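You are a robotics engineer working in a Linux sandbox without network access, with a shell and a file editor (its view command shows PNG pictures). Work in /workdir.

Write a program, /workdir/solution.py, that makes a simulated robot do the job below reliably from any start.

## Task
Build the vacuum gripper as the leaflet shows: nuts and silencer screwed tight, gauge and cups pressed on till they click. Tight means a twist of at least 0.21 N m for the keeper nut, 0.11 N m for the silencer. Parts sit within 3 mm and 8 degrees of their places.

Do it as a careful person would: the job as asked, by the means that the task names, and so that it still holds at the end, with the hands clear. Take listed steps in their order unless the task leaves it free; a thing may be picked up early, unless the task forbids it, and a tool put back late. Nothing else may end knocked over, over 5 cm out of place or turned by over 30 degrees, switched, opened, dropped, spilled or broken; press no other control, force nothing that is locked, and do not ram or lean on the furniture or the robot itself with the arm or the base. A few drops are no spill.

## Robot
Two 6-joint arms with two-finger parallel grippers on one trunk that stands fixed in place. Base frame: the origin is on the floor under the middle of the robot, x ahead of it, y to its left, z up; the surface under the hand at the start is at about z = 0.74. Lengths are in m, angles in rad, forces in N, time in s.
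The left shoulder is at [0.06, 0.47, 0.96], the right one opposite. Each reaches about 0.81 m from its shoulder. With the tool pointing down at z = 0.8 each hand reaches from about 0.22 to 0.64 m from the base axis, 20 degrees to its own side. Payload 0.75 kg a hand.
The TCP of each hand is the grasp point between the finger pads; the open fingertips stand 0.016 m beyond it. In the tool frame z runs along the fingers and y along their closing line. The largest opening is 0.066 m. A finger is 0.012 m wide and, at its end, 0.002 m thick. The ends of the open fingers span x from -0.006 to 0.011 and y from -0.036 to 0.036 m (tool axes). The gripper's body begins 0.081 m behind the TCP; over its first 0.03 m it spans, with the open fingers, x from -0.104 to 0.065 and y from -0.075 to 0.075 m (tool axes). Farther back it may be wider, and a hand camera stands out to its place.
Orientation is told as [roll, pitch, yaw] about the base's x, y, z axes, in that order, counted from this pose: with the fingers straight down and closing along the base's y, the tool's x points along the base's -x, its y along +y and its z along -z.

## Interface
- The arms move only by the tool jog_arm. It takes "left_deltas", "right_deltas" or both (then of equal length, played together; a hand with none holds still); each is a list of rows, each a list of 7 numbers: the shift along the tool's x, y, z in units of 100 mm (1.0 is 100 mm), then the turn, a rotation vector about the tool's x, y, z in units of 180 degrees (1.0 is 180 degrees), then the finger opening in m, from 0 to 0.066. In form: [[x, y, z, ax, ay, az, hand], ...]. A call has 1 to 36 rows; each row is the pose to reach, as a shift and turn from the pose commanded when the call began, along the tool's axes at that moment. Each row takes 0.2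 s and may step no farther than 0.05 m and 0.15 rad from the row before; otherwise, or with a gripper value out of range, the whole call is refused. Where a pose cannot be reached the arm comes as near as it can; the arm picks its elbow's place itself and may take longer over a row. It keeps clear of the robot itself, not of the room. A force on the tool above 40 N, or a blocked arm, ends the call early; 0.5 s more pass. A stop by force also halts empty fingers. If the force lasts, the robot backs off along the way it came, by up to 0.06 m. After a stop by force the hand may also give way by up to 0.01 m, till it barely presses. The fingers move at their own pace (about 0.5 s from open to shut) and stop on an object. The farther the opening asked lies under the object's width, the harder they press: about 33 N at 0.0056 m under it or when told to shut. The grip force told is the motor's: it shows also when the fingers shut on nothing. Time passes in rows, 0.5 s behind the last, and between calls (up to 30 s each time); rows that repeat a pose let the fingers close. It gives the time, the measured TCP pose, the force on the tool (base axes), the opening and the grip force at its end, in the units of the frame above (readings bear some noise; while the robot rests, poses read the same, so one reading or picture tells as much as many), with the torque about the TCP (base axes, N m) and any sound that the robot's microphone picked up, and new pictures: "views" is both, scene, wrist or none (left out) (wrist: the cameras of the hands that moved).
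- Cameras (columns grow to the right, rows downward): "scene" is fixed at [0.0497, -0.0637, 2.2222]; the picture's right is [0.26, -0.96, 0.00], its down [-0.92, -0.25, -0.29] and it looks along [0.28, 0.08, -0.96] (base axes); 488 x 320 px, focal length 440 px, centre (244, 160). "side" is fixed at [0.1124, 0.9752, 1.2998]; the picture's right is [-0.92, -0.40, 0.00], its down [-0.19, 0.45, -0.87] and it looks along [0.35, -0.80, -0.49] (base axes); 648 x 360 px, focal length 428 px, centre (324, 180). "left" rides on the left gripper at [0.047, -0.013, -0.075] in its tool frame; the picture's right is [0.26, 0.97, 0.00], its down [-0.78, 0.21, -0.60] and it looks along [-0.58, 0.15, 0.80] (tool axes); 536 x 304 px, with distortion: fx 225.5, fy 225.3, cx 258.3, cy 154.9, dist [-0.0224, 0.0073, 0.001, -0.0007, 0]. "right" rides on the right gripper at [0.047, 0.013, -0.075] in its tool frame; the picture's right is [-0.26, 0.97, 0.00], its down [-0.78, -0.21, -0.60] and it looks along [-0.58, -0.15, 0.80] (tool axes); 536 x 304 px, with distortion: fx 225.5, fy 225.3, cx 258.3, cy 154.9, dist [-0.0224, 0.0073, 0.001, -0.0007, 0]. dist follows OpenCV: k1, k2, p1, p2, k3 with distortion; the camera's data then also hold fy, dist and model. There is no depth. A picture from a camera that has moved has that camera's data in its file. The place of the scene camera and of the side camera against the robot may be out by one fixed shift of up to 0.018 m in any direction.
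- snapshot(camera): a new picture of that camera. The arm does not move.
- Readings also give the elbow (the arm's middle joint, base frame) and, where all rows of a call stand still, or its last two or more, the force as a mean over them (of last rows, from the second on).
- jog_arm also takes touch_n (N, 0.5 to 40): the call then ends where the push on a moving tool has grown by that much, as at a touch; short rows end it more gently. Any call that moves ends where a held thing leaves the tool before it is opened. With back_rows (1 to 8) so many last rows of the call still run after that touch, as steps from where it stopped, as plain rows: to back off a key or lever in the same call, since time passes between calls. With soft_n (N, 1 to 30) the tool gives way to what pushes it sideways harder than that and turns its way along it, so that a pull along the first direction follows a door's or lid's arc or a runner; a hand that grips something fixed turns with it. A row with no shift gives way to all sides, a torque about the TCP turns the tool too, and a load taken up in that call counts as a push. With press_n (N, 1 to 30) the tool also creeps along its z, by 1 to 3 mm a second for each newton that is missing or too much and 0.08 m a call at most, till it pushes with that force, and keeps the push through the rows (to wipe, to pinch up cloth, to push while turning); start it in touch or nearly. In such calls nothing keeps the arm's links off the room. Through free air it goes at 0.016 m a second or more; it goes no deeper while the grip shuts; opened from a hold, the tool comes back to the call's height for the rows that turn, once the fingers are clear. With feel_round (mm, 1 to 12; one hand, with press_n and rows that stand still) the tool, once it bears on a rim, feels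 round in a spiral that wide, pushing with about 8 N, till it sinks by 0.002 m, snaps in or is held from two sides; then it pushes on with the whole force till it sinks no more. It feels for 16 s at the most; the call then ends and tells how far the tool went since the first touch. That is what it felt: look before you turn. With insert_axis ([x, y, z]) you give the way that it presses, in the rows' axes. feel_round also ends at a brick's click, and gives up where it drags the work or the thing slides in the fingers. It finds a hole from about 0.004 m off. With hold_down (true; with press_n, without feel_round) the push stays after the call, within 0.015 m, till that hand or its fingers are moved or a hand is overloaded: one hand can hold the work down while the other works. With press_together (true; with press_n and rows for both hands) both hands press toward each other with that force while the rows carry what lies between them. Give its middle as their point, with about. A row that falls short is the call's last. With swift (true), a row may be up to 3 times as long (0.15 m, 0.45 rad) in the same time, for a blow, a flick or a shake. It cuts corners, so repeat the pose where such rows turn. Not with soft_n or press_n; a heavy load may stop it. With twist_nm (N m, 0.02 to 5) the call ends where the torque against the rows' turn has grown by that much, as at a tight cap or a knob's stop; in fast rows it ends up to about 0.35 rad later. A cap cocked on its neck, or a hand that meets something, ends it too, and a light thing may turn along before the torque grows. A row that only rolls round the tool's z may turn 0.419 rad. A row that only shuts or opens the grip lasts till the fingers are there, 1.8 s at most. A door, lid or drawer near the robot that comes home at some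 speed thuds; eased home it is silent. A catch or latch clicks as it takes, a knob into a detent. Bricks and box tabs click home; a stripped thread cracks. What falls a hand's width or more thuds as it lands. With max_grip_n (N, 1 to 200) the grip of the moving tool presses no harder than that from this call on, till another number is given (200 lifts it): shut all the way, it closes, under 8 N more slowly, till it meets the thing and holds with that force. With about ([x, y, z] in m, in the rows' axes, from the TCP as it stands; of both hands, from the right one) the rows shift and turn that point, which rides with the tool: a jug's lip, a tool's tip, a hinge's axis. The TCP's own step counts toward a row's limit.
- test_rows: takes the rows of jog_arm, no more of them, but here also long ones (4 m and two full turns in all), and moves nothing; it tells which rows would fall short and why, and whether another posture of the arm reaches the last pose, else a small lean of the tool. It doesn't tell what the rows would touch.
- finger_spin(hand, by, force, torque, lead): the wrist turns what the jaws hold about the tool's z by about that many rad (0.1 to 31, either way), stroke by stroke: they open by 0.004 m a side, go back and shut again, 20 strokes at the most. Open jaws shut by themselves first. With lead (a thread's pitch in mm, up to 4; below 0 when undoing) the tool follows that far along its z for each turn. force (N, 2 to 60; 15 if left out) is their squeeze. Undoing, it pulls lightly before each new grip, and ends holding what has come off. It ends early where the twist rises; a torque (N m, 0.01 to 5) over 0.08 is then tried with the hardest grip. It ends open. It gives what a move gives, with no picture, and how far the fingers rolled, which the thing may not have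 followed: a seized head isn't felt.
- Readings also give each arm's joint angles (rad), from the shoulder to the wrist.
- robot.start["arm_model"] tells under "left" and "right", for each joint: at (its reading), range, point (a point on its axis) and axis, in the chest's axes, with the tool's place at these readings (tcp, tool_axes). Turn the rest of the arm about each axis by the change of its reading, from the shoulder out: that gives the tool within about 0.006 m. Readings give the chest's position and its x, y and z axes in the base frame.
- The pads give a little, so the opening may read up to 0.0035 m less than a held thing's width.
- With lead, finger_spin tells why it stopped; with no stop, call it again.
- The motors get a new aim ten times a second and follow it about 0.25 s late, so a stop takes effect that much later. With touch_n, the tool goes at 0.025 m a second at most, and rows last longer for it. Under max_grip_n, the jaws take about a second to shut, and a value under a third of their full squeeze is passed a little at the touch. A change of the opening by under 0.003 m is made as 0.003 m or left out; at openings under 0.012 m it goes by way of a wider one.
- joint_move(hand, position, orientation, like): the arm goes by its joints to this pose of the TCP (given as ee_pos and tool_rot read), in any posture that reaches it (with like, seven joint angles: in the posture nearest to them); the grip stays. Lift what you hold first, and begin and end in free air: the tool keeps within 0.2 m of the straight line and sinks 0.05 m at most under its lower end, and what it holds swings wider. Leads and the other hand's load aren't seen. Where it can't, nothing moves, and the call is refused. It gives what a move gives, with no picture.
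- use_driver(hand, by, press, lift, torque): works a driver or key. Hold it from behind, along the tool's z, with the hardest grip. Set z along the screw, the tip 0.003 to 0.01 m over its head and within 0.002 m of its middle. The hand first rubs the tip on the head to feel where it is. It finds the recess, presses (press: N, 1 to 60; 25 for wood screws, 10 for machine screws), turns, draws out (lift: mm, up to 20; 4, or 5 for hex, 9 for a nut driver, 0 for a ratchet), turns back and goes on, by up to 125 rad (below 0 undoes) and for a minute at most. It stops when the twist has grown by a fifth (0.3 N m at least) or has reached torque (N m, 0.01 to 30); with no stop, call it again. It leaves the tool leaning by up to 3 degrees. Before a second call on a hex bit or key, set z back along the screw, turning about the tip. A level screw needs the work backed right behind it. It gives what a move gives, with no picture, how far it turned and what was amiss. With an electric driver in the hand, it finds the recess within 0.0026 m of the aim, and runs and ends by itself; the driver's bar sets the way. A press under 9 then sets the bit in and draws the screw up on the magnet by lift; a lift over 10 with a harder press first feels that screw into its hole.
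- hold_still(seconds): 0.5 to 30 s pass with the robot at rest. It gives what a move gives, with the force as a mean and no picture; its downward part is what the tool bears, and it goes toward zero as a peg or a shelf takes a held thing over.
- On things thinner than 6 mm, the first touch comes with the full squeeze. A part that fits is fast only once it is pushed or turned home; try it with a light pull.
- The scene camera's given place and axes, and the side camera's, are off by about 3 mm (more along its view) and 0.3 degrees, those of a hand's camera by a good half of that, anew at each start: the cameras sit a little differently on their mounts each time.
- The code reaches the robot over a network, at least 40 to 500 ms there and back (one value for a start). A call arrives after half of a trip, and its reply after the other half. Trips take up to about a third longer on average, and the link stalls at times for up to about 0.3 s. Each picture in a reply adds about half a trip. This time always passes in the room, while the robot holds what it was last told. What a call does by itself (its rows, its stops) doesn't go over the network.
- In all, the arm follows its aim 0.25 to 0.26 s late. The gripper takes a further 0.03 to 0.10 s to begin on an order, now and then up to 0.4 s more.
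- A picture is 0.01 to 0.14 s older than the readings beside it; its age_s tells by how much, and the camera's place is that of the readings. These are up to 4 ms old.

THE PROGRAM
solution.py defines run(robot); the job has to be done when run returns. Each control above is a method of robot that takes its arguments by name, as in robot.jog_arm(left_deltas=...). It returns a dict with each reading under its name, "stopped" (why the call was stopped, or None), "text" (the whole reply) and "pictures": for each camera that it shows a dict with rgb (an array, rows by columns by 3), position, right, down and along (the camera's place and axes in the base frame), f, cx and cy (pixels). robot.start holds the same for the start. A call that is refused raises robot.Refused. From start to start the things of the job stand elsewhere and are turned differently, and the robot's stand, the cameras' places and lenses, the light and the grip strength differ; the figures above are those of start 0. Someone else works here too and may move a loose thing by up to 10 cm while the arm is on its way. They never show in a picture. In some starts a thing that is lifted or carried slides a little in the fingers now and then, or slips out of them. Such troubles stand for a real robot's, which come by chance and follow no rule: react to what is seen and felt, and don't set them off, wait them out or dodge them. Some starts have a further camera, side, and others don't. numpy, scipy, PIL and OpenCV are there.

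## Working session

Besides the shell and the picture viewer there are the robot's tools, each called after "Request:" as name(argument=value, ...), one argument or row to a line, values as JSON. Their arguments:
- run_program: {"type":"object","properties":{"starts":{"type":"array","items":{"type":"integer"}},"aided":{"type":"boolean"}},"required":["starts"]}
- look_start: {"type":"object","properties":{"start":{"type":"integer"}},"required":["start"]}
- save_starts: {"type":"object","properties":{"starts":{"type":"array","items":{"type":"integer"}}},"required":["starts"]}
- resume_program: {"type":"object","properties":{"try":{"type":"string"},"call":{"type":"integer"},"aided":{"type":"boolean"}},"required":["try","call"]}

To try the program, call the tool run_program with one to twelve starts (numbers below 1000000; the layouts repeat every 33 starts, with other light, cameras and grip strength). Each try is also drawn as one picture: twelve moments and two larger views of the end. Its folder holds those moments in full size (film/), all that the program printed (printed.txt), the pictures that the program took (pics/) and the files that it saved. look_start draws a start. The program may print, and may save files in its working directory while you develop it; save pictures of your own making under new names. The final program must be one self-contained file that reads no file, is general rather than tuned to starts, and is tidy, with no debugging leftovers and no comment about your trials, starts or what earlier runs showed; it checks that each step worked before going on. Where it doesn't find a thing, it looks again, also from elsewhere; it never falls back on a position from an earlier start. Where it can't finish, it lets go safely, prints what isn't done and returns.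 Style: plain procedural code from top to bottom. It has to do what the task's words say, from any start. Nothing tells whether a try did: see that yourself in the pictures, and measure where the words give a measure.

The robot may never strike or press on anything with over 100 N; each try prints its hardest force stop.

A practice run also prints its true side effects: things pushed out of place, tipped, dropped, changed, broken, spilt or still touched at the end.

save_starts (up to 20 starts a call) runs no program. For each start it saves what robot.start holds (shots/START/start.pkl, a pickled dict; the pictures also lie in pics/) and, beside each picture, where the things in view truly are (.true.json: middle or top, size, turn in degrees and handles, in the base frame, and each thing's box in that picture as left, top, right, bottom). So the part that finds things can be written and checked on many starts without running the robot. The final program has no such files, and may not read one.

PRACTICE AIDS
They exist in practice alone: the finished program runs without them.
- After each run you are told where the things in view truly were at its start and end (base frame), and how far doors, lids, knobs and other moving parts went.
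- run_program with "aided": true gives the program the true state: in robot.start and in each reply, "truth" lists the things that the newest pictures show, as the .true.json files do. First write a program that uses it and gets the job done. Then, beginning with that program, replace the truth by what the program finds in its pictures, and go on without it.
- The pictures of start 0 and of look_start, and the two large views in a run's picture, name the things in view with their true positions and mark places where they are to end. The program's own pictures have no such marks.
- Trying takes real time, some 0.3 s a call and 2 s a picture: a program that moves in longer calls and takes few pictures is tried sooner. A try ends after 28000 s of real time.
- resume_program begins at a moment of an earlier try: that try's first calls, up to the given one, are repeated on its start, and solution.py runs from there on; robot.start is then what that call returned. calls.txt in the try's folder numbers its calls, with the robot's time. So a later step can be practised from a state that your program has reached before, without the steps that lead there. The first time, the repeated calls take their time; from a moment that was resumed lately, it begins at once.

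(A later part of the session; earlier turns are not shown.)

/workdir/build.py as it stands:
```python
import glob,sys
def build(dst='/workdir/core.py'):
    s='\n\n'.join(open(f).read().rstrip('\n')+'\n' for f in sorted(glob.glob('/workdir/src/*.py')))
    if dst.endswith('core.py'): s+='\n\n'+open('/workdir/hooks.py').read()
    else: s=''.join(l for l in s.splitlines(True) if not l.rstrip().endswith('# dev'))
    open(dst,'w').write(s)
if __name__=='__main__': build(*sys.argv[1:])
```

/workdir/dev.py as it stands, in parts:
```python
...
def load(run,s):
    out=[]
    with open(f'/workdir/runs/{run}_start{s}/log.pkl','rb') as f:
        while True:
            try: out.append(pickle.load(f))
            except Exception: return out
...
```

```bash
cd /workdir; cat dev.py exp.py sv.py solution.py; cat fake.py smoke.sh
```

```text
"""development helpers: logging robot, setup"""
from core import *
import core,pickle,time
class Logged:
    def __init__(s,robot): s.r=robot;s.start=robot.start;s.Refused=robot.Refused;s.f=open('log.pkl','wb');s.n=0;s.tag='';s.put('start',{},robot.start)
    def put(s,name,kw,r):
        st={a['name']:{k:np.copy(a[k]) for k in('command','way','offsets','mount')} for a in world.get('arms',[])}
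        pickle.dump(dict(n=s.n,call=name,kw=kw,r=r,tag=s.tag,arms=st,plate=world.get('plate')),s.f);s.f.flush();s.n+=1
    def __getattr__(s,name):
        def call(**kw):
            r=getattr(s.r,name)(**kw);s.put(name,kw,r);s.last=r;return r
        return call
def load(run,s):
    out=[]
    with open(f'/workdir/runs/{run}_start{s}/log.pkl','rb') as f:
        while True:
            try: out.append(pickle.load(f))
            except Exception: return out
PARK=np.array([-1.2,-0.45,2.0,0,1.59,0.0])
def setup(robot,guess):
    R=Logged(robot);world.update(robot=R,arms=[make_arm(h,robot.start) for h in('left','right')],sightings=[],errors=np.zeros(28),doubt=np.diag(DOUBT**2),built=list(PLATE))
    world['plate guess']=np.array([*guess,PLATE_TOP]);world['plate']=pose(world['plate guess'])
    return R,*world['arms']
def okq(a,T,q4=0.35):
    q=solve(a,T)
    return q if q is not None and q[2]>0.6 and q[4]>q4 and abs(q[3])<1.5 and abs(q[5])<2.6 and q[2]<2.9 else None
def head(a,p): return math.atan2(*(p-a['shoulder'])[1::-1])
def aim(a,p,lean0=0.0,dh=0.0):
    for lean in np.arange(lean0,0.9,0.05):
        T=pose(p,hand_axes(head(a,p)+dh,lean))
        if okq(a,T) is not None and okq(a,shifted(T,UP*0.05),0.3) is not None: return T
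def goto(a,T,high=0.93,**kw):
    cur=hand_pose(a);c=[]
    for U in(cur,T):
        for z in(high,high-0.02,high-0.04):
            q=okq(a,shifted(U,UP*max(0,z-U[2,3])),0.15)
            if q is not None: c.append(q);break
    return move(a,c+[solve(a,T)],**kw)
def park(a):
    q=okq(a,shifted(hand_pose(a),UP*max(0,0.95-hand_pose(a)[2,3])),0.1)
    move(a,([q] if q is not None else [])+[PARK],speed=0.2)
def learn(a):
    c=world['plate'][:3,3];s=a['side']
    for d,h,lean,dh in [((-0.02,0.03*s),0.19,0.0,0),((0.0,0.08*s),0.09,0.1,0.9*s),((0,-0.03*s),0.09,0.3,-0.3*s),((-0.01,0.09*s),0.07,-0.1,-0.7*s)]:
        p=c+[*d,h]
        for back in np.arange(0,0.2,0.02):
            pp=p+back*unit((a['shoulder']-p)*[1,1,0]);T=aim(a,pp,lean,dh)
            if T is not None and T[2,2]<-0.9: break
        goto(a,T,0.88);f=sight_plate(look(a),tries=6)
        0 and print(a['name'],f and (round(f['match'],2),round(f['count']),round(f['surprise'],1)),(a['offsets']*1000).round(),(world['plate'][:3,3]*1000).round(1))
GUESS={330:(0.486,0.1),351:(0.48,0.0),282:(0.387,0.0)}
def guess_of(robot): return GUESS[min(GUESS,key=lambda k:abs(k-1000*robot.start['left_ee_pos'][0]))]
"""experiments with aided coarse positions"""
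from dev import *
EXTRA={0:[('gauge',0.607,0.19),('silencer',0.357,0.175),('nut',0.444,-0.29)],4:[('gauge',0.375,0.425),('silencer',0.625,0.362)],12:[('gauge',0.35,0.305),('silencer',0.35,0.222),('nut',0.53,-0.172)]}
def which(robot): return {330:0,351:4,282:12}[min(GUESS,key=lambda k:abs(k-1000*robot.start['left_ee_pos'][0]))]
def begin(robot,s=None):
    import geo
    s=which(robot) if s is None else s
    R,L,Rt=setup(robot,{0:(0.486,0.1),4:(0.48,0.0),12:(0.387,0.0)}[s]);world['parts']=[];world['furniture']=[];world['s']=s
    for t in geo.truth(s): world['parts'].append(dict(kind=KINDS[NAMES[t['name']]],T=pose([*t['centre'][:2],t['foot_top_z'][0]],about_z(math.radians(t['yaw']-90))),doubt=0.003,built=False))
    for k,x,y in EXTRA[s]: world['parts'].append(dict(kind=KINDS[k],T=pose([x,y,TABLE]),doubt=0.006,built=False))
    p=world['plate'][:3,3];world['table edge']=max(0.2,p[0]-0.24)
    world['furniture']=[block(pose(p+[0.08,0.305,0]),0.025,0.10,0,TABLE+0.025),block(pose([0.0,0,0]),0.17,0.6,0,0.83)]+[block(pose(p+[0.2+0.2+0.025*k,0.04,0]),0.2,0.25,0,TABLE+0.045*(k+1)) for k in range(7)]
    return R,L,Rt
def placed(arm,part):
    v=look(arm);f=sight_plate(v,bodies(v)[1:]);S=spread_in(v['T'][:3,:3].T,[0.001,0.001,0.005],[0.02,0.02,0.01*(part['kind']['name']=='bar')])
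    g=fit(v,part['kind']['model'],inverse(v['T'])@part['T'],S,bodies(v,part),4)
    if g:
        show(v,[(part['kind']['model'],g['T'])],'placed');W=inverse(world['plate'])@v['T']@g['T'];say('PLACED',part['kind']['name'],fs(f),fs(g),mm(W[:3,3]),mm(W[:2,2],0),truth_of(part['kind']['name'],part['T'][:3,3]))
def fetch(name,xy):
    kind=KINDS[name]
    for _ in range(3):
        part,carry=plan_part(kind,world['plate']@at_mm(*xy,kind['seat']))
        if not part: say('NO PLAN',name,xy);return None,None
        arm=carry['arm'];G=carry['grip'];say('PLAN',name,xy,arm['name'],carry['final'],round(carry['cost'],2),'lean',round(math.degrees(math.acos(-G[2,2]))),'from',mm(carry['from'][:2,3],0),'to',mm(carry['to'][:2,3],0))
        take(part,carry);assert arm['opening']>kind['width']-0.005 or 'fake' in __import__('sys').modules
        if carry['final']: return part,carry
        set_down(carry)
    return None,None
def enter(arm,home,to=None):
    kind=arm['held']['kind'];to=kind['entry']-0.003 if to is None else to
    slide(arm,(to-height_over(arm,home))*UP,arm['in hand'][:3,3],0.02,rest=1,free=False);say('entered',mm(height_over(arm,home)),*forces(arm))
def ramp(arm,home,F,floor=-0.008):
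    for f in F:
        press(arm,home,f);say('press',f,'h',mm(height_over(arm,home)),'d',change(shifted(home,height_over(arm,home)*UP),hand_pose(arm)),*forces(arm))
        if height_over(arm,home)<floor: break
def unload(arm,home): press(arm,shifted(home,0*UP),-4)
def done(arm,part,carry,margin=0.008):
    part['built']=True;part['doubt']=0;let_go(arm,carry['to'],margin);placed(arm,part)
def save(tag):
    w={k:v for k,v in world.items() if k not in('robot',)};pickle.dump(w,open('state_%s.pkl'%tag,'wb'));say('SAVED',tag)
def restore(robot,tag):
    import glob
    q=np.array(robot.start['left_joint angles'])[JOINTS],np.array(robot.start['right_joint angles'])[JOINTS]
    W=[pickle.load(open(f,'rb')) for f in glob.glob('/workdir/runs/%s_start*/state_%s.pkl'%tuple(tag.split('/')))]
    w=min(W,key=lambda w:sum(abs(a['q']-x).sum() for a,x in zip(w['arms'],q)));world.update(w);world['robot']=Logged(robot);world['built']=list(PLATE)
    for p in world['parts']:
        p['kind']=KINDS[p['kind']['name']]
        if p['T'] is not None and abs(p['T'][:2,3]-[0.585,-0.215]).max()<1e-4: p['T'][:2,3]=0.444,-0.29
    return world['robot'],*world['arms']
def watcher(arm,local,every=3):
    c=[0]
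    def watch():
        c[0]+=1
        if c[0]%every: return
        v=look(arm);kind=arm['held']['kind'];T,J,noise=plate_expectation(arm,v['q']);H=inverse(arm['mount'])@arm['in hand']
        f=fit(v,world['built'],T,spread_about(T[:3,3],np.zeros(3),0.001,0.008),[(s,H@l) for s,l in kind['model']]+bodies(v)[1:],2)
        if not f: return
        back=inverse(arm['mount']);S=spread_in(back[:3,:3],[0.001,0.0005,0.001],[0.01,0.06,0.004]);S[:3]+=np.cross(S[3:].T,H[:3,3]-apply(back,GRIP)).T
        g=fit(v,kind['model'],H,S,[(PLATE[0][0],f['T'])],2)
        cam=inverse(f['T'])@inverse(arm['mount']);rd=inverse(world['plate'])@hand_pose(arm)
        say('   cam-read',fs(f),mm(apply(cam,GRIP)-apply(rd,GRIP)),mm(turn_vector(cam[:3,:3]@rd[:3,:3].T),0),'held',fs(g),g and change(arm['in hand'],arm['mount']@g['T']),g and mm((inverse(f['T'])@g['T'])[:3,3]-local),truth_of(kind['name'],held_pose(arm)[:3,3]))
        show(v,[(world['built'],f['T'])]+([(kind['model'],g['T'])] if g else []),'watch')
    return watch
def unload(arm,home): bear(arm,shifted(home,height_over(arm,home)*UP),-1,2)
from dev import *
import geo,sys,mont,time,io
core.say=lambda *a:None
def survey_of(s,pic=None):
    world.clear();st=geo.load(s);world.update(built=list(PLATE),arms=[make_arm(h,st) for h in('left','right')])
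    world['parts']=[dict(kind=k,T=None,doubt=0,built=False) for k in KINDS.values() for _ in range(k['count'])]
    v=make_view('scene',pic or st['pictures']['scene']);find_table(v);P=find_plate(v)
    if P is None: return v,None
    v['T']=shifted(v['T'],UP*(PLATE_TOP-P[2,3]));P[2,3]=PLATE_TOP;world['plate']=P
    cover(v,apply(shifted(P,(TABLE-PLATE_TOP)*UP),MANIFOLD['corners']),['grey','white','black']);find_furniture(v);survey_parts(v)
    return v,P
def picture(v):
    im=cv2.resize(v['rgb'].astype(np.uint8)[...,::-1],None,fx=2,fy=2,interpolation=cv2.INTER_CUBIC);px=lambda P:np.rint((pixels(v,apply(inverse(v['T']),P))+0.5)*2-0.5).astype(np.int32)
    cv2.polylines(im,[px(np.column_stack([world['table'],np.full(len(world['table']),TABLE)]))],True,(255,255,0))
    for pts,m in world['covers']: cv2.polylines(im,[cv2.convexHull(px(pts))],True,(255,0,255))
    for u in px(apply(world['plate'],[(0,-0.118,0)])): cv2.circle(im,tuple(u),9,(0,255,0))
    for p in world['parts']:
        if p['T'] is not None:
            h=cv2.convexHull(px(apply(p['T'],p['kind']['corners'])));cv2.polylines(im,[h],True,(0,255,255));cv2.putText(im,p['kind']['name'][:3],tuple(h[:,0].max(0)),0,0.4,(255,255,255))
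    return im
if __name__=='__main__':
  for s in map(int,sys.argv[1:]) if sys.argv[1:] else range(33):
    t=time.time();v,P=survey_of(s)
    if P is None: print(s,'NO PLATE');continue
    cv2.imwrite('v/s%d.jpg'%s,picture(v))
    tr=[x for x in geo.truth(s)];E=[];out=[]
    for x in tr:
        C=[p for p in world['parts'] if p['T'] is not None and p['kind']['name']==NAMES[x['name']]]
        d=[apply(p['T'],UP*p['kind']['height']/2)[:2]-x['centre'][:2] for p in C];k=np.argmin([np.linalg.norm(a) for a in d]) if C else None
        if k is None or np.linalg.norm(d[k])>0.03: out.append('miss:%s%s'%(NAMES[x['name']],'' if 'box' in x else '(hid)'))
        else:
            E.append(d[k])
            if (C[k]['T'][2,2]>0.9)!=(x['tilt']<10): out.append('tilt:'+NAMES[x['name']])
    E=np.array(E);E-=np.median(E,0)
    print(s,'%.1fs'%(time.time()-t),mm(P[:2,3],0),'yaw %.1f'%math.degrees(math.atan2(P[1,0],P[0,0])),'furn',len(world['furniture']),'err %.1f'%(1000*np.linalg.norm(E,axis=1).max()),'low',*['%s%.2f'%(p['kind']['name'][:3],p['score']) for p in world['parts'] if p['T'] is not None and p['score']<0.45],'lost',*[p['kind']['name'] for p in world['parts'] if p['T'] is None],*out)
import sys;sys.path.insert(0,'/workdir')
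from exp import *
def yaw(T): return math.atan2(T[1,0],T[0,0])
def seen(arm,kind,axis,h):
    v=look(arm);g=fit(v,kind['model'],inverse(v['T'])@pose([*axis[:2],h]),spread_in(v['T'][:3,:3].T,[0.001,0.001,0.003],[0.02,0.02,0]))
    if g: show(v,[(kind['model'],g['T'])],'screw');W=inverse(world['plate'])@v['T']@g['T'];say('SEEN',fs(g),mm(W[:3,3]),mm(W[:2,2],0),truth_of(kind['name'],axis))
def screw(name,xy,pitch,twist):
    kind=KINDS[name];part,carry=fetch(name,xy)
    if not part: return
    arm=carry['arm'];seat=world['plate']@at_mm(*xy,kind['seat'])
    grips=grips_of(kind);arcs=arcs_of(arm,kind,seat,grips,blocks(part));say({n*5:round(math.degrees(a[0])) for n,a in arcs.items()})
    n=min(range(len(grips)),key=lambda n:abs(grips[n][1]-carry['grip']).sum());arc,carry['to']=arcs.get(n,(0.3,carry['to']));arc=min(arc,3.5)
    home=line_up(carry);enter(arm,home,0.009)
    w=watcher(arm,np.array([*xy,0])/1000,1);press(arm,home,4,1,-0.012);w()
    axis=(home@arm['in hand'])[:3,3];T=shifted(home,height_over(arm,home)*UP);h=held_pose(arm)[2,3]
    r=swing(arm,T,axis,-arc,0,0.1,free=False,push=4,twist_nm=twist);say('first',round(arc,2),mm(height_over(arm,home)),*forces(arm));w();total=arc
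    n=max(arcs,key=lambda n:arcs[n][0]);arc,frame=arcs[n];arc=min(arc,3.8);h0=h
    for k in range(18):
        h=max(h0-total*pitch/6.283,seat[2,3]);start=pose([*axis[:2],h],frame[:3,:3])@inverse(grips[n][1]);arm['grip']=kind['width']+0.016
        if k==0: set_grip(arm,arm['grip']);anchor(arm);move(arm,[solve(arm,nudged(start,np.array([0,0,0,0,0,-arc]),axis))],0.1)
        swing(arm,nudged(start,np.array([0,0,0,0,0,-arc]),axis),axis,arc,wait=1)
        miss=apply(start,GRIP)-apply(hand_pose(arm),GRIP)
        if np.linalg.norm(miss)>0.003: slide(arm,miss,GRIP,rest=1)
        if k%2==0: seen(arm,kind,axis,h)
        arm['grip']=0.0;T=hand_pose(arm)
        r=swing(arm,T,axis,-arc,pitch*arc/6.283,free=False,push=2,wait=1,twist_nm=twist)
        E=hand_pose(arm);a=(yaw(E)-yaw(T)-0.5)%(-2*math.pi)+0.5;total-=a;say('miss',mm(miss),'turned %.2f of %.2f total %.1f'%(a,arc,total),change(nudged(T,np.array([0,0,0,0,0,a]),axis),E),*forces(arm))
        if r['stopped']: break
    arm['grip']=kind['width']+0.016;set_grip(arm,arm['grip']);anchor(arm);seen(arm,kind,axis,h)
    move(arm,[solve(arm,nudged(start,np.array([0,0,0,0,0,-0.3]),axis))],0.1) if abs(a)<0.9 else swing(arm,nudged(start,np.array([0,0,0,0,0,a]),axis),axis,-a-0.3)
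    slide(arm,apply(start,GRIP)-apply(hand_pose(arm),GRIP),GRIP,rest=1)
    set_grip(arm,0);T=hand_pose(arm);seen(arm,kind,axis,h)
    for a in(0.01,0.02,0.03,0.045,0.06,0.08,0.11,0.15,0.25,0.4,0.7):
        q=solve(arm,nudged(T,np.array([0,0,0,0,0,-a]),axis))
        if q is None: break
        follow(arm,np.linspace(arm['q']+arm['offsets'],q,int(a/0.1)+2)[1:],free=False);look(arm);say('twist',a,round(wrap(yaw(hand_pose(arm))-yaw(T)),3),*forces(arm),truth_of(name,axis))
    part['built']=True;let_go(arm,seat,0.016);placed(arm,part)
def push(name,xy,limit):
    part,carry=fetch(name,xy)
    if not part: return
    arm=carry['arm'];home=line_up(carry);enter(arm,home)
    if name=='stem': enter(arm,home,0.002)
    w=watcher(arm,np.array([*xy,0])/1000,3) if name in('gauge','cup') else None
    press(arm,home,limit,2,-0.012,w);unload(arm,home)
    if w:
        w();w();w()
        for F in(-4,-8):
            bear(arm,shifted(home,(height_over(arm,home)+0.002)*UP),F,2);say('pull',F,mm(height_over(arm,home)),*forces(arm))
        unload(arm,home)
    done(arm,part,carry)
def run(robot):
    R,L,Rt=begin(robot);s=world['s']
    park(Rt);learn(L);park(L);learn(Rt);say('cal',mm(world['plate'][:3,3]),[mm(a['offsets'],0) for a in world['arms']])
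    if s==0:
        push('gauge',(0,118),32);push('cartridge',(0,-118),24);screw('silencer',(0,-118),0.0015,0.2)
    if s==4:
        push('filter',(-40,70),22);push('stem',(-40,70),6);push('cup',(-40,70),32);push('gauge',(0,118),32)
    if s==12:
        world['parts']=[p for p in world['parts'] if p['kind']['name']!='nut' or p['doubt']<0.005]
        screw('nut',(-40,0),0.00125,0.3);push('gauge',(0,118),32)
"""a kinematic stand-in for smoke tests: perfect arm, blank pictures"""
import geo,copy,numpy as np,math
from scipy.spatial.transform import Rotation
import core
class Refused(Exception): pass
class Fake:
    Refused=Refused
    def __init__(s,n):
        s.start=geo.load(n);s.A={h:core.make_arm(h,s.start) for h in('left','right')};s.t=0;s.op={h:0.066 for h in s.A};s.calls=0
    def reply(s):
        r={'stopped':None,'text':'','time_s':s.t,'pictures':{}};s.calls+=1
        for h,a in s.A.items():
            q=np.zeros(7);q[core.JOINTS]=a['q'];r.update({h+'_joint angles':q,h+'_opening':s.op[h],h+'_force':[0,0,0],h+'_ft_torque':[0,0,0],h+'_grasp_force':0})
        return r
    def jog_arm(s,left_deltas=None,right_deltas=None,**kw):
        for h,rows in(('left',left_deltas),('right',right_deltas)):
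            if rows is None: continue
            assert 1<=len(rows)<=36;a=s.A[h];T0=core.forward(a,a['command']);last=np.eye(4)
            for r in rows:
                D=core.pose(np.array(r[:3])/10,core.turn(np.array(r[3:6])*math.pi));d,an=core.apart(last,D);assert d<=0.05 and an<=0.15 and 0<=r[6]<=0.066,(d,an,r);last=D
                q=core.solve(a,T0@D);assert q is not None;a['command']=q;pl=0.9*core.friction(q);c=q+core.sag(q);a['q']=np.clip(a['q'],c-pl,c+pl);s.t+=0.2;s.op[h]=max(r[6],0.014)
        s.t+=0.7;return s.reply()
    def snapshot(s,camera):
        r=s.reply();p=dict(s.start['pictures'][camera]);r['pictures']={camera:p};s.t+=0.3;return r
    def hold_still(s,seconds): s.t+=seconds;return s.reply()
#!/bin/bash
cd /workdir && python build.py && mkdir -p /tmp/sm && cd /tmp/sm && rm -f * && python -c "
import sys;sys.path.insert(0,'/workdir')
import fake,solution
solution.run(fake.Fake(${1:-0}))"
```

```bash
cd /workdir; cat mont.py geo.py; python build.py; python sv.py; ls v | head -80
```

```text
import cv2,numpy as np,sys
def mont(files,dst,cols,s=1,labels=None):
    ims=[]
    for i,f in enumerate(files):
        im=cv2.imread(f) if isinstance(f,str) else f
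        if im is None: continue
        im=cv2.resize(im,None,fx=s,fy=s,interpolation=cv2.INTER_CUBIC) if s!=1 else im.copy()
        lab=labels[i] if labels else (f[-28:] if isinstance(f,str) else str(i))
        cv2.putText(im,lab,(3,14),cv2.FONT_HERSHEY_SIMPLEX,0.45,(0,255,255),1)
        ims.append(im)
    h=max(i.shape[0] for i in ims);w=max(i.shape[1] for i in ims)
    rows=(len(ims)+cols-1)//cols
    M=np.zeros((rows*h,cols*w,3),np.uint8)
    for i,im in enumerate(ims):
        M[i//cols*h:i//cols*h+im.shape[0],i%cols*w:i%cols*w+im.shape[1]]=im
    cv2.imwrite(dst,M)
if __name__=='__main__':
    mont(sys.argv[4:],sys.argv[1],int(sys.argv[2]),float(sys.argv[3]))
import numpy as np,cv2,pickle,json
def load(s): return pickle.load(open(f'/workdir/shots/{s}/start.pkl','rb'))
def ray(p,u,v):
    x=np.array([[[u,v]]],float)
    K=np.array([[p['f'],0,p['cx']],[0,p.get('fy',p['f']),p['cy']],[0,0,1]])
    n=cv2.undistortPoints(x,K,np.array(p.get('dist',np.zeros(5)),float))[0,0]
    d=n[0]*np.array(p['right'])+n[1]*np.array(p['down'])+np.array(p['along'])
    return np.array(p['position']),d/np.linalg.norm(d)
def onz(p,u,v,z):
    o,d=ray(p,u,v);return o+d*(z-o[2])/d[2]
def tri(rs):
    A=np.zeros((3,3));b=np.zeros(3)
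    for o,d in rs:
        M=np.eye(3)-np.outer(d,d);A+=M;b+=M@o
    return np.linalg.solve(A,b)
def proj(p,X):
    X=np.atleast_2d(X)-np.array(p['position'])
    x=X@np.array(p['right']);y=X@np.array(p['down']);z=X@np.array(p['along'])
    x=x/z;y=y/z
    if 'dist' in p:
        k1,k2,p1,p2,k3=p['dist'];r2=x*x+y*y;g=1+k1*r2+k2*r2*r2
        x,y=x*g+2*p1*x*y+p2*(r2+2*x*x),y*g+p1*(r2+2*y*y)+2*p2*x*y
    return np.stack([p['f']*x+p['cx'],p.get('fy',p['f'])*y+p['cy']],-1)
def truth(s,c='scene'): return json.load(open(f'/workdir/shots/{s}/pics/000_{c}.true.json'))['things']
def ortho(p,z,x0=0.15,x1=0.9,y0=-0.6,y1=0.75,res=0.002):
    xs=np.arange(x1,x0,-res);ys=np.arange(y1,y0,-res)
    Xg,Yg=np.meshgrid(xs,ys,indexing='ij')
    uv=proj(p,np.stack([Xg.ravel(),Yg.ravel(),np.full(Xg.size,z)],1)).reshape(*Xg.shape,2).astype(np.float32)
    return cv2.remap(p['rgb'],uv[...,0],uv[...,1],cv2.INTER_CUBIC)
0 2.8s [471 116] yaw 17.4 furn 16 err 4.1 low lost miss:stem(hid) miss:filter(hid) miss:stem miss:bar
1 2.7s [492 156] yaw -0.0 furn 16 err 11.2 low lost tilt:cup miss:nut
2 2.6s [494 14] yaw -0.2 furn 16 err 2.8 low lost bar miss:filter(hid) miss:filter(hid) miss:bar
3 2.8s [485 8] yaw -0.1 furn 16 err 25.0 low bar0.42 lost miss:stem(hid) tilt:cup miss:nut
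4 2.6s [483 11] yaw 0.1 furn 16 err 4.8 low lost miss:nut
5 2.7s [484 4] yaw -0.2 furn 16 err 2.4 low bar0.30 lost miss:nut
6 2.7s [220 180] yaw -128.2 furn 31 err 8.0 low car0.39 lost bar miss:filter miss:stem miss:filter(hid) miss:stem miss:filter miss:bar miss:nut
7 2.6s [539 49] yaw 0.0 furn 16 err 21.1 low lost tilt:nut
8 2.5s [475 101] yaw 0.4 furn 16 err 4.3 low lost bar miss:bar miss:cup
9 2.8s [477 201] yaw -0.2 furn 16 err 3.5 low cup0.28 lost bar miss:bar miss:bar miss:cup(hid) tilt:nut
10 2.8s [486 147] yaw 0.0 furn 16 err 29.2 low cup0.33 lost tilt:cup miss:nut
11 2.6s [424 39] yaw -0.3 furn 16 err 6.9 low lost bar miss:bar tilt:nut
12 2.8s [195 -354] yaw -74.8 furn 30 err 7.8 low bar0.39 bar0.42 lost miss:stem
13 3.0s [424 47] yaw 0.3 furn 16 err 3.5 low lost miss:bar miss:nut
14 2.8s [481 -7] yaw 0.2 furn 16 err 5.3 low bar0.32 lost miss:nut
15 3.0s [489 -8] yaw 0.3 furn 16 err 35.1 low lost bar miss:bar miss:cup miss:nut
16 2.9s [491 105] yaw 0.1 furn 16 err 6.2 low bar0.43 lost miss:filter(hid) tilt:stem miss:bar tilt:nut
17 2.9s [499 105] yaw -0.2 furn 16 err 11.3 low lost bar tilt:filter miss:filter(hid) miss:bar
18 2.8s [537 -11] yaw 0.1 furn 16 err 5.5 low bar0.35 lost tilt:filter miss:bar miss:nut
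19 2.8s [440 29] yaw -0.0 furn 16 err 31.9 low bar0.37 lost miss:filter(hid) miss:bar miss:nut
20 2.9s [485 7] yaw -0.4 furn 16 err 30.9 low bar0.34 lost miss:stem(hid) miss:stem miss:cup(hid) tilt:nut
21 2.8s [439 48] yaw 0.1 furn 16 err 2.2 low lost bar miss:stem(hid) miss:bar miss:bar miss:nut
22 2.6s [186 218] yaw 66.9 furn 30 err 4.3 low lost bar miss:stem miss:filter(hid) miss:filter(hid) miss:bar miss:nut
23 1.8s [480 -113] yaw 0.2 furn 16 err 2.6 low bar0.38 lost miss:stem(hid) miss:bar miss:nut
24 2.1s [477 46] yaw 0.1 furn 16 err 3.5 low lost bar miss:bar miss:nut
25 1.9s [476 2] yaw -0.0 furn 16 err 3.6 low lost bar bar cartridge miss:bar miss:bar miss:cartridge miss:cup
26 2.0s [493 50] yaw -0.3 furn 17 err 3.2 low lost cartridge miss:bar miss:bar miss:cartridge(hid) tilt:nut
27 1.9s [475 95] yaw 0.3 furn 15 err 3.5 low fil0.36 lost miss:filter(hid) miss:bar miss:nut
28 2.3s [259 349] yaw -74.8 furn 30 err 3.5 low lost bar miss:filter miss:stem miss:stem miss:bar miss:nut
29 2.3s [436 207] yaw -147.1 furn 19 err 5.9 low lost bar miss:filter(hid) miss:stem(hid) miss:filter(hid) miss:bar miss:nut
30 1.9s [482 154] yaw 179.9 furn 17 err 21.9 low lost miss:filter(hid) miss:nut(hid)
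31 1.9s [215 -280] yaw -0.4 furn 30 err 38.6 low bar0.29 fil0.36 lost miss:filter(hid) miss:filter(hid) miss:filter(hid) miss:nut
32 1.7s [485 7] yaw 0.1 furn 16 err 3.2 low lost miss:bar miss:nut
a.png
b.png
s0.jpg
s1.jpg
s10.jpg
s11.jpg
s12.jpg
s13.jpg
s14.jpg
s15.jpg
s16.jpg
s17.jpg
s18.jpg
s19.jpg
s2.jpg
s20.jpg
s21.jpg
s22.jpg
s23.jpg
s24.jpg
s25.jpg
s26.jpg
s27.jpg
s28.jpg
s29.jpg
s3.jpg
s30.jpg
s31.jpg
s32.jpg
s4.jpg
s5.jpg
s6.jpg
s7.jpg
s8.jpg
s9.jpg
```

```bash
cd /workdir; python mont.py v/a.png 2 0.8 v/s0.jpg v/s9.jpg v/s25.jpg v/s15.jpg
```

```text
(no output)
```

View /workdir/v/a.png

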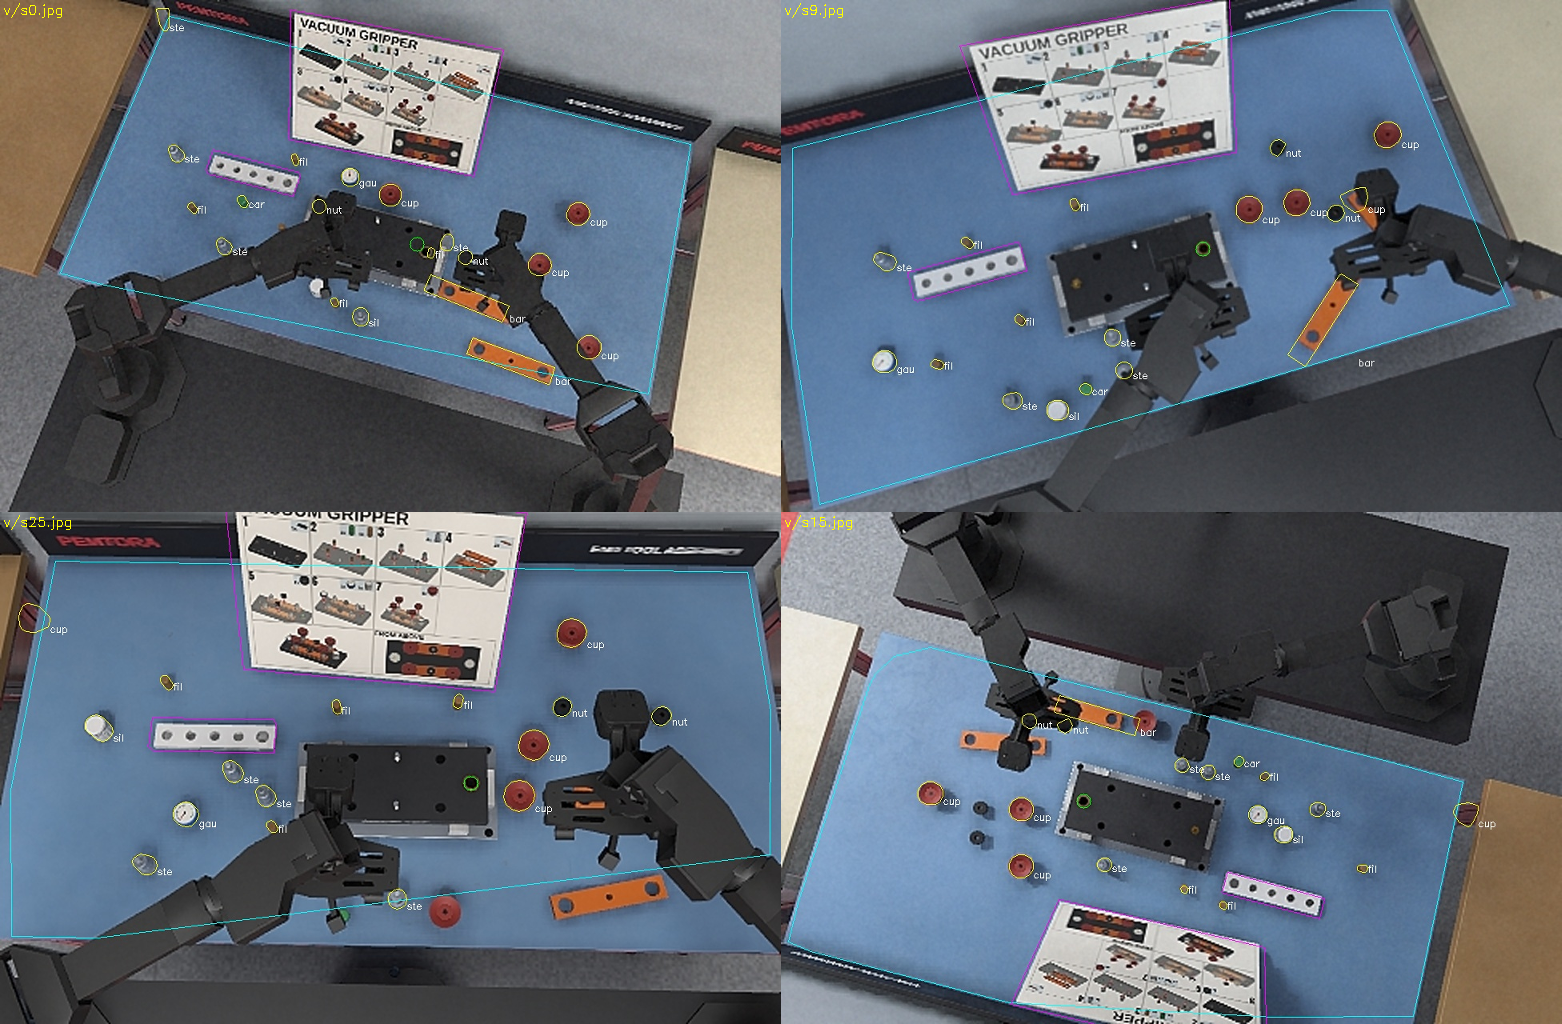

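```bash
cd /workdir; python - <<'E'
from dev import *
import glob,re,collections
C=collections.Counter()
for f in sorted(glob.glob('runs/01[6-9]_start*/log.pkl')):
    run,s=re.match(r'runs/(\d+)_start(\d+)',f).groups()
    for e in load(run,s):
        r=e['r']
        if r.get('stopped'): C['STOP '+r['stopped'][:150]]+=1
        for k in r:
            if 'hear' in k or 'sound' in k: C[k+'='+str(r[k])]+=1
        for l in r['text'].split('\n'):
            if 'heard' in l: C['TXT '+l]+=1
print(C);print(list(r))
E
grep -h "turned\|first\|SEEN\|twist" runs/019_start12/notes.txt | cut -c1-210 | head -34
```

```text
Counter({'heard=snap': 4, 'TXT heard: snap': 4, 'STOP stopped in row 1 (left hand): the force on the tool passed its limit at 60 N (the readings are from after the stop); the commanded pose is now the mea': 1, 'STOP stopped in row 11 (left hand): the torque grew by the amount asked; the commanded pose is now the measured one': 1, 'STOP stopped in row 15 (left hand): the torque grew by the amount asked; the commanded pose is now the measured one': 1, 'STOP stopped in row 21 (right hand): the torque grew by the amount asked; the commanded pose is now the measured one': 1})
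['stopped', 'text', 'taken', 'truth', 'pictures']
  96/149 #48 first 3.5 5.3 F [-8.0, -13.0, 2.0] M [0.53, -0.25, 0.12] op 28.1 
 107/163 #53 SEEN m0.67 n101 s0 [-40.2 -0.1 18.4] [-11 -2] TRUE [345 0] foot 806.0 tilt 0 yaw 141.0
 115/174 #54 miss [-0.9 -1.4 0.8] turned -3.79 of 3.80 total 7.3 [1.3 0.8 0][6 -1 -0] F [10.0, 17.0, -0.0] M [-0.04, -0.15, 0.04] op 28.9 
 129/192 #56 miss [0.6 0.1 -0.4] turned -3.79 of 3.80 total 11.1 [-0.2 -0.2 -0.6][-2 4 0] F [7.0, 13.0, 1.0] M [-0.07, 0.15, 0.06] op 28.1 
 137/198 #58 SEEN m0.70 n106 s0 [-40.2 -0.3 17.7] [-6 8] TRUE [345 0] foot 804.0 tilt 0 yaw 66.0
 144/211 #59 miss [-0.3 0.7 0.5] turned -3.79 of 3.80 total 14.9 [-0.5 -0.9 -1.2][-5 4 -0] F [-1.0, 2.0, -0.0] M [0.27, -0.23, 0.1] op 28.5 
 159/232 #61 miss [0.2 -0.2 1.6] turned -3.80 of 3.80 total 18.7 [-0.5 -0.1 -0.9][4 7 0] F [7.0, 15.0, 0.0] M [-0.07, 0.21, 0.03] op 28.9 
 166/240 #63 SEEN m0.63 n93 s1 [-39.7 -1 15.4] [-8 -7] TRUE [345 0] foot 803.0 tilt 0 yaw -7.0
 174/254 #64 miss [-0.9 1.8 -0.4] turned -3.79 of 3.80 total 22.5 [-0.6 -1.4 -0.2][-7 9 0] F [1.0, 2.0, -1.0] M [-0.11, -0.04, 0.1] op 28.9 
 189/277 #66 miss [-0 -0.6 1.5] turned -3.80 of 3.80 total 26.3 [1 -0.4 0.1][4 0 0] F [9.0, 16.0, -0.0] M [-0.2, 0.04, 0.01] op 28.5 
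 196/286 #68 SEEN m0.69 n105 s1 [-39.9 -0.8 14.8] [-8 4] TRUE [345 0] foot 801.0 tilt 0 yaw -82.0
 204/301 #69 miss [-0.3 1.1 -0.2] turned -3.80 of 3.80 total 30.1 [-0.8 -1.2 -1][-1 8 0] F [7.0, 11.0, 0.0] M [-0.16, 0.22, 0.03] op 28.5 
 217/319 #71 miss [0.6 -0.7 -0.2] turned -2.40 of 3.80 total 32.5 [-0.8 0.1 -0.1][-2 5 -0] F [4.0, 7.0, 2.0] M [-0.15, 0.09, -0.33] op 28.5 stopped in row 21 (right hand): the torque grew by the amount asked; t
 218/323 #73 SEEN m0.55 n83 s0 [-40 -0.4 13.5] [-0 -1] TRUE [345 0] foot 800.0 tilt 0 yaw -62.0
 226/333 #77 SEEN m0.67 n61 s1 [-40.7 0.1 12.4] [-9 2] TRUE [345 0] foot 800.0 tilt 0 yaw -62.0
 228/337 #79 twist 0.01 0.0 F [2.0, 4.0, 0.0] M [0.12, -0.05, 0.16] op 28.1  TRUE [345 0] foot 800.0 tilt 0 yaw -62.0
 229/340 #81 twist 0.02 0.0 F [2.0, 4.0, -0.0] M [0.12, -0.11, 0.34] op 28.1  TRUE [345 0] foot 800.0 tilt 0 yaw -62.0
 231/343 #83 twist 0.03 -0.005 F [1.0, 0.0, 8.0] M [-0.05, 0.25, 0.43] op 28.1  TRUE [345 0] foot 800.0 tilt 0 yaw -62.0
 232/346 #85 twist 0.045 -0.016 F [-0.0, -1.0, 9.0] M [-0.13, 0.21, 0.42] op 28.1  TRUE [345 0] foot 800.0 tilt 0 yaw -62.0
 234/349 #87 twist 0.06 -0.034 F [1.0, -1.0, 8.0] M [-0.11, 0.31, 0.51] op 28.5  TRUE [345 0] foot 800.0 tilt 0 yaw -62.0
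 235/353 #89 twist 0.08 -0.053 F [-2.0, -6.0, 9.0] M [-0.16, 0.27, 0.46] op 28.5  TRUE [345 0] foot 800.0 tilt 0 yaw -62.0
 236/356 #91 twist 0.11 -0.081 F [0.0, -1.0, 11.0] M [-0.01, 0.04, 0.53] op 28.5  TRUE [345 0] foot 800.0 tilt 0 yaw -62.0
 238/360 #93 twist 0.15 -0.12 F [-5.0, -11.0, 7.0] M [0.28, 0.04, 0.49] op 28.5  TRUE [345 0] foot 800.0 tilt 0 yaw -62.0
 240/363 #95 twist 0.25 -0.229 F [-2.0, -7.0, 9.0] M [0.1, -0.11, 0.4] op 28.9  TRUE [345 0] foot 800.0 tilt 0 yaw -62.0
 242/367 #97 twist 0.4 -0.383 F [-1.0, -9.0, 10.0] M [0.18, 0.0, 0.37] op 28.1  TRUE [345 0] foot 800.0 tilt 0 yaw -62.0
 245/372 #99 twist 0.7 -0.697 F [-1.0, -11.0, 12.0] M [0.15, -0.04, 0.25] op 26.1  TRUE [345 1] foot 800.0 tilt 0 yaw -62.0
```

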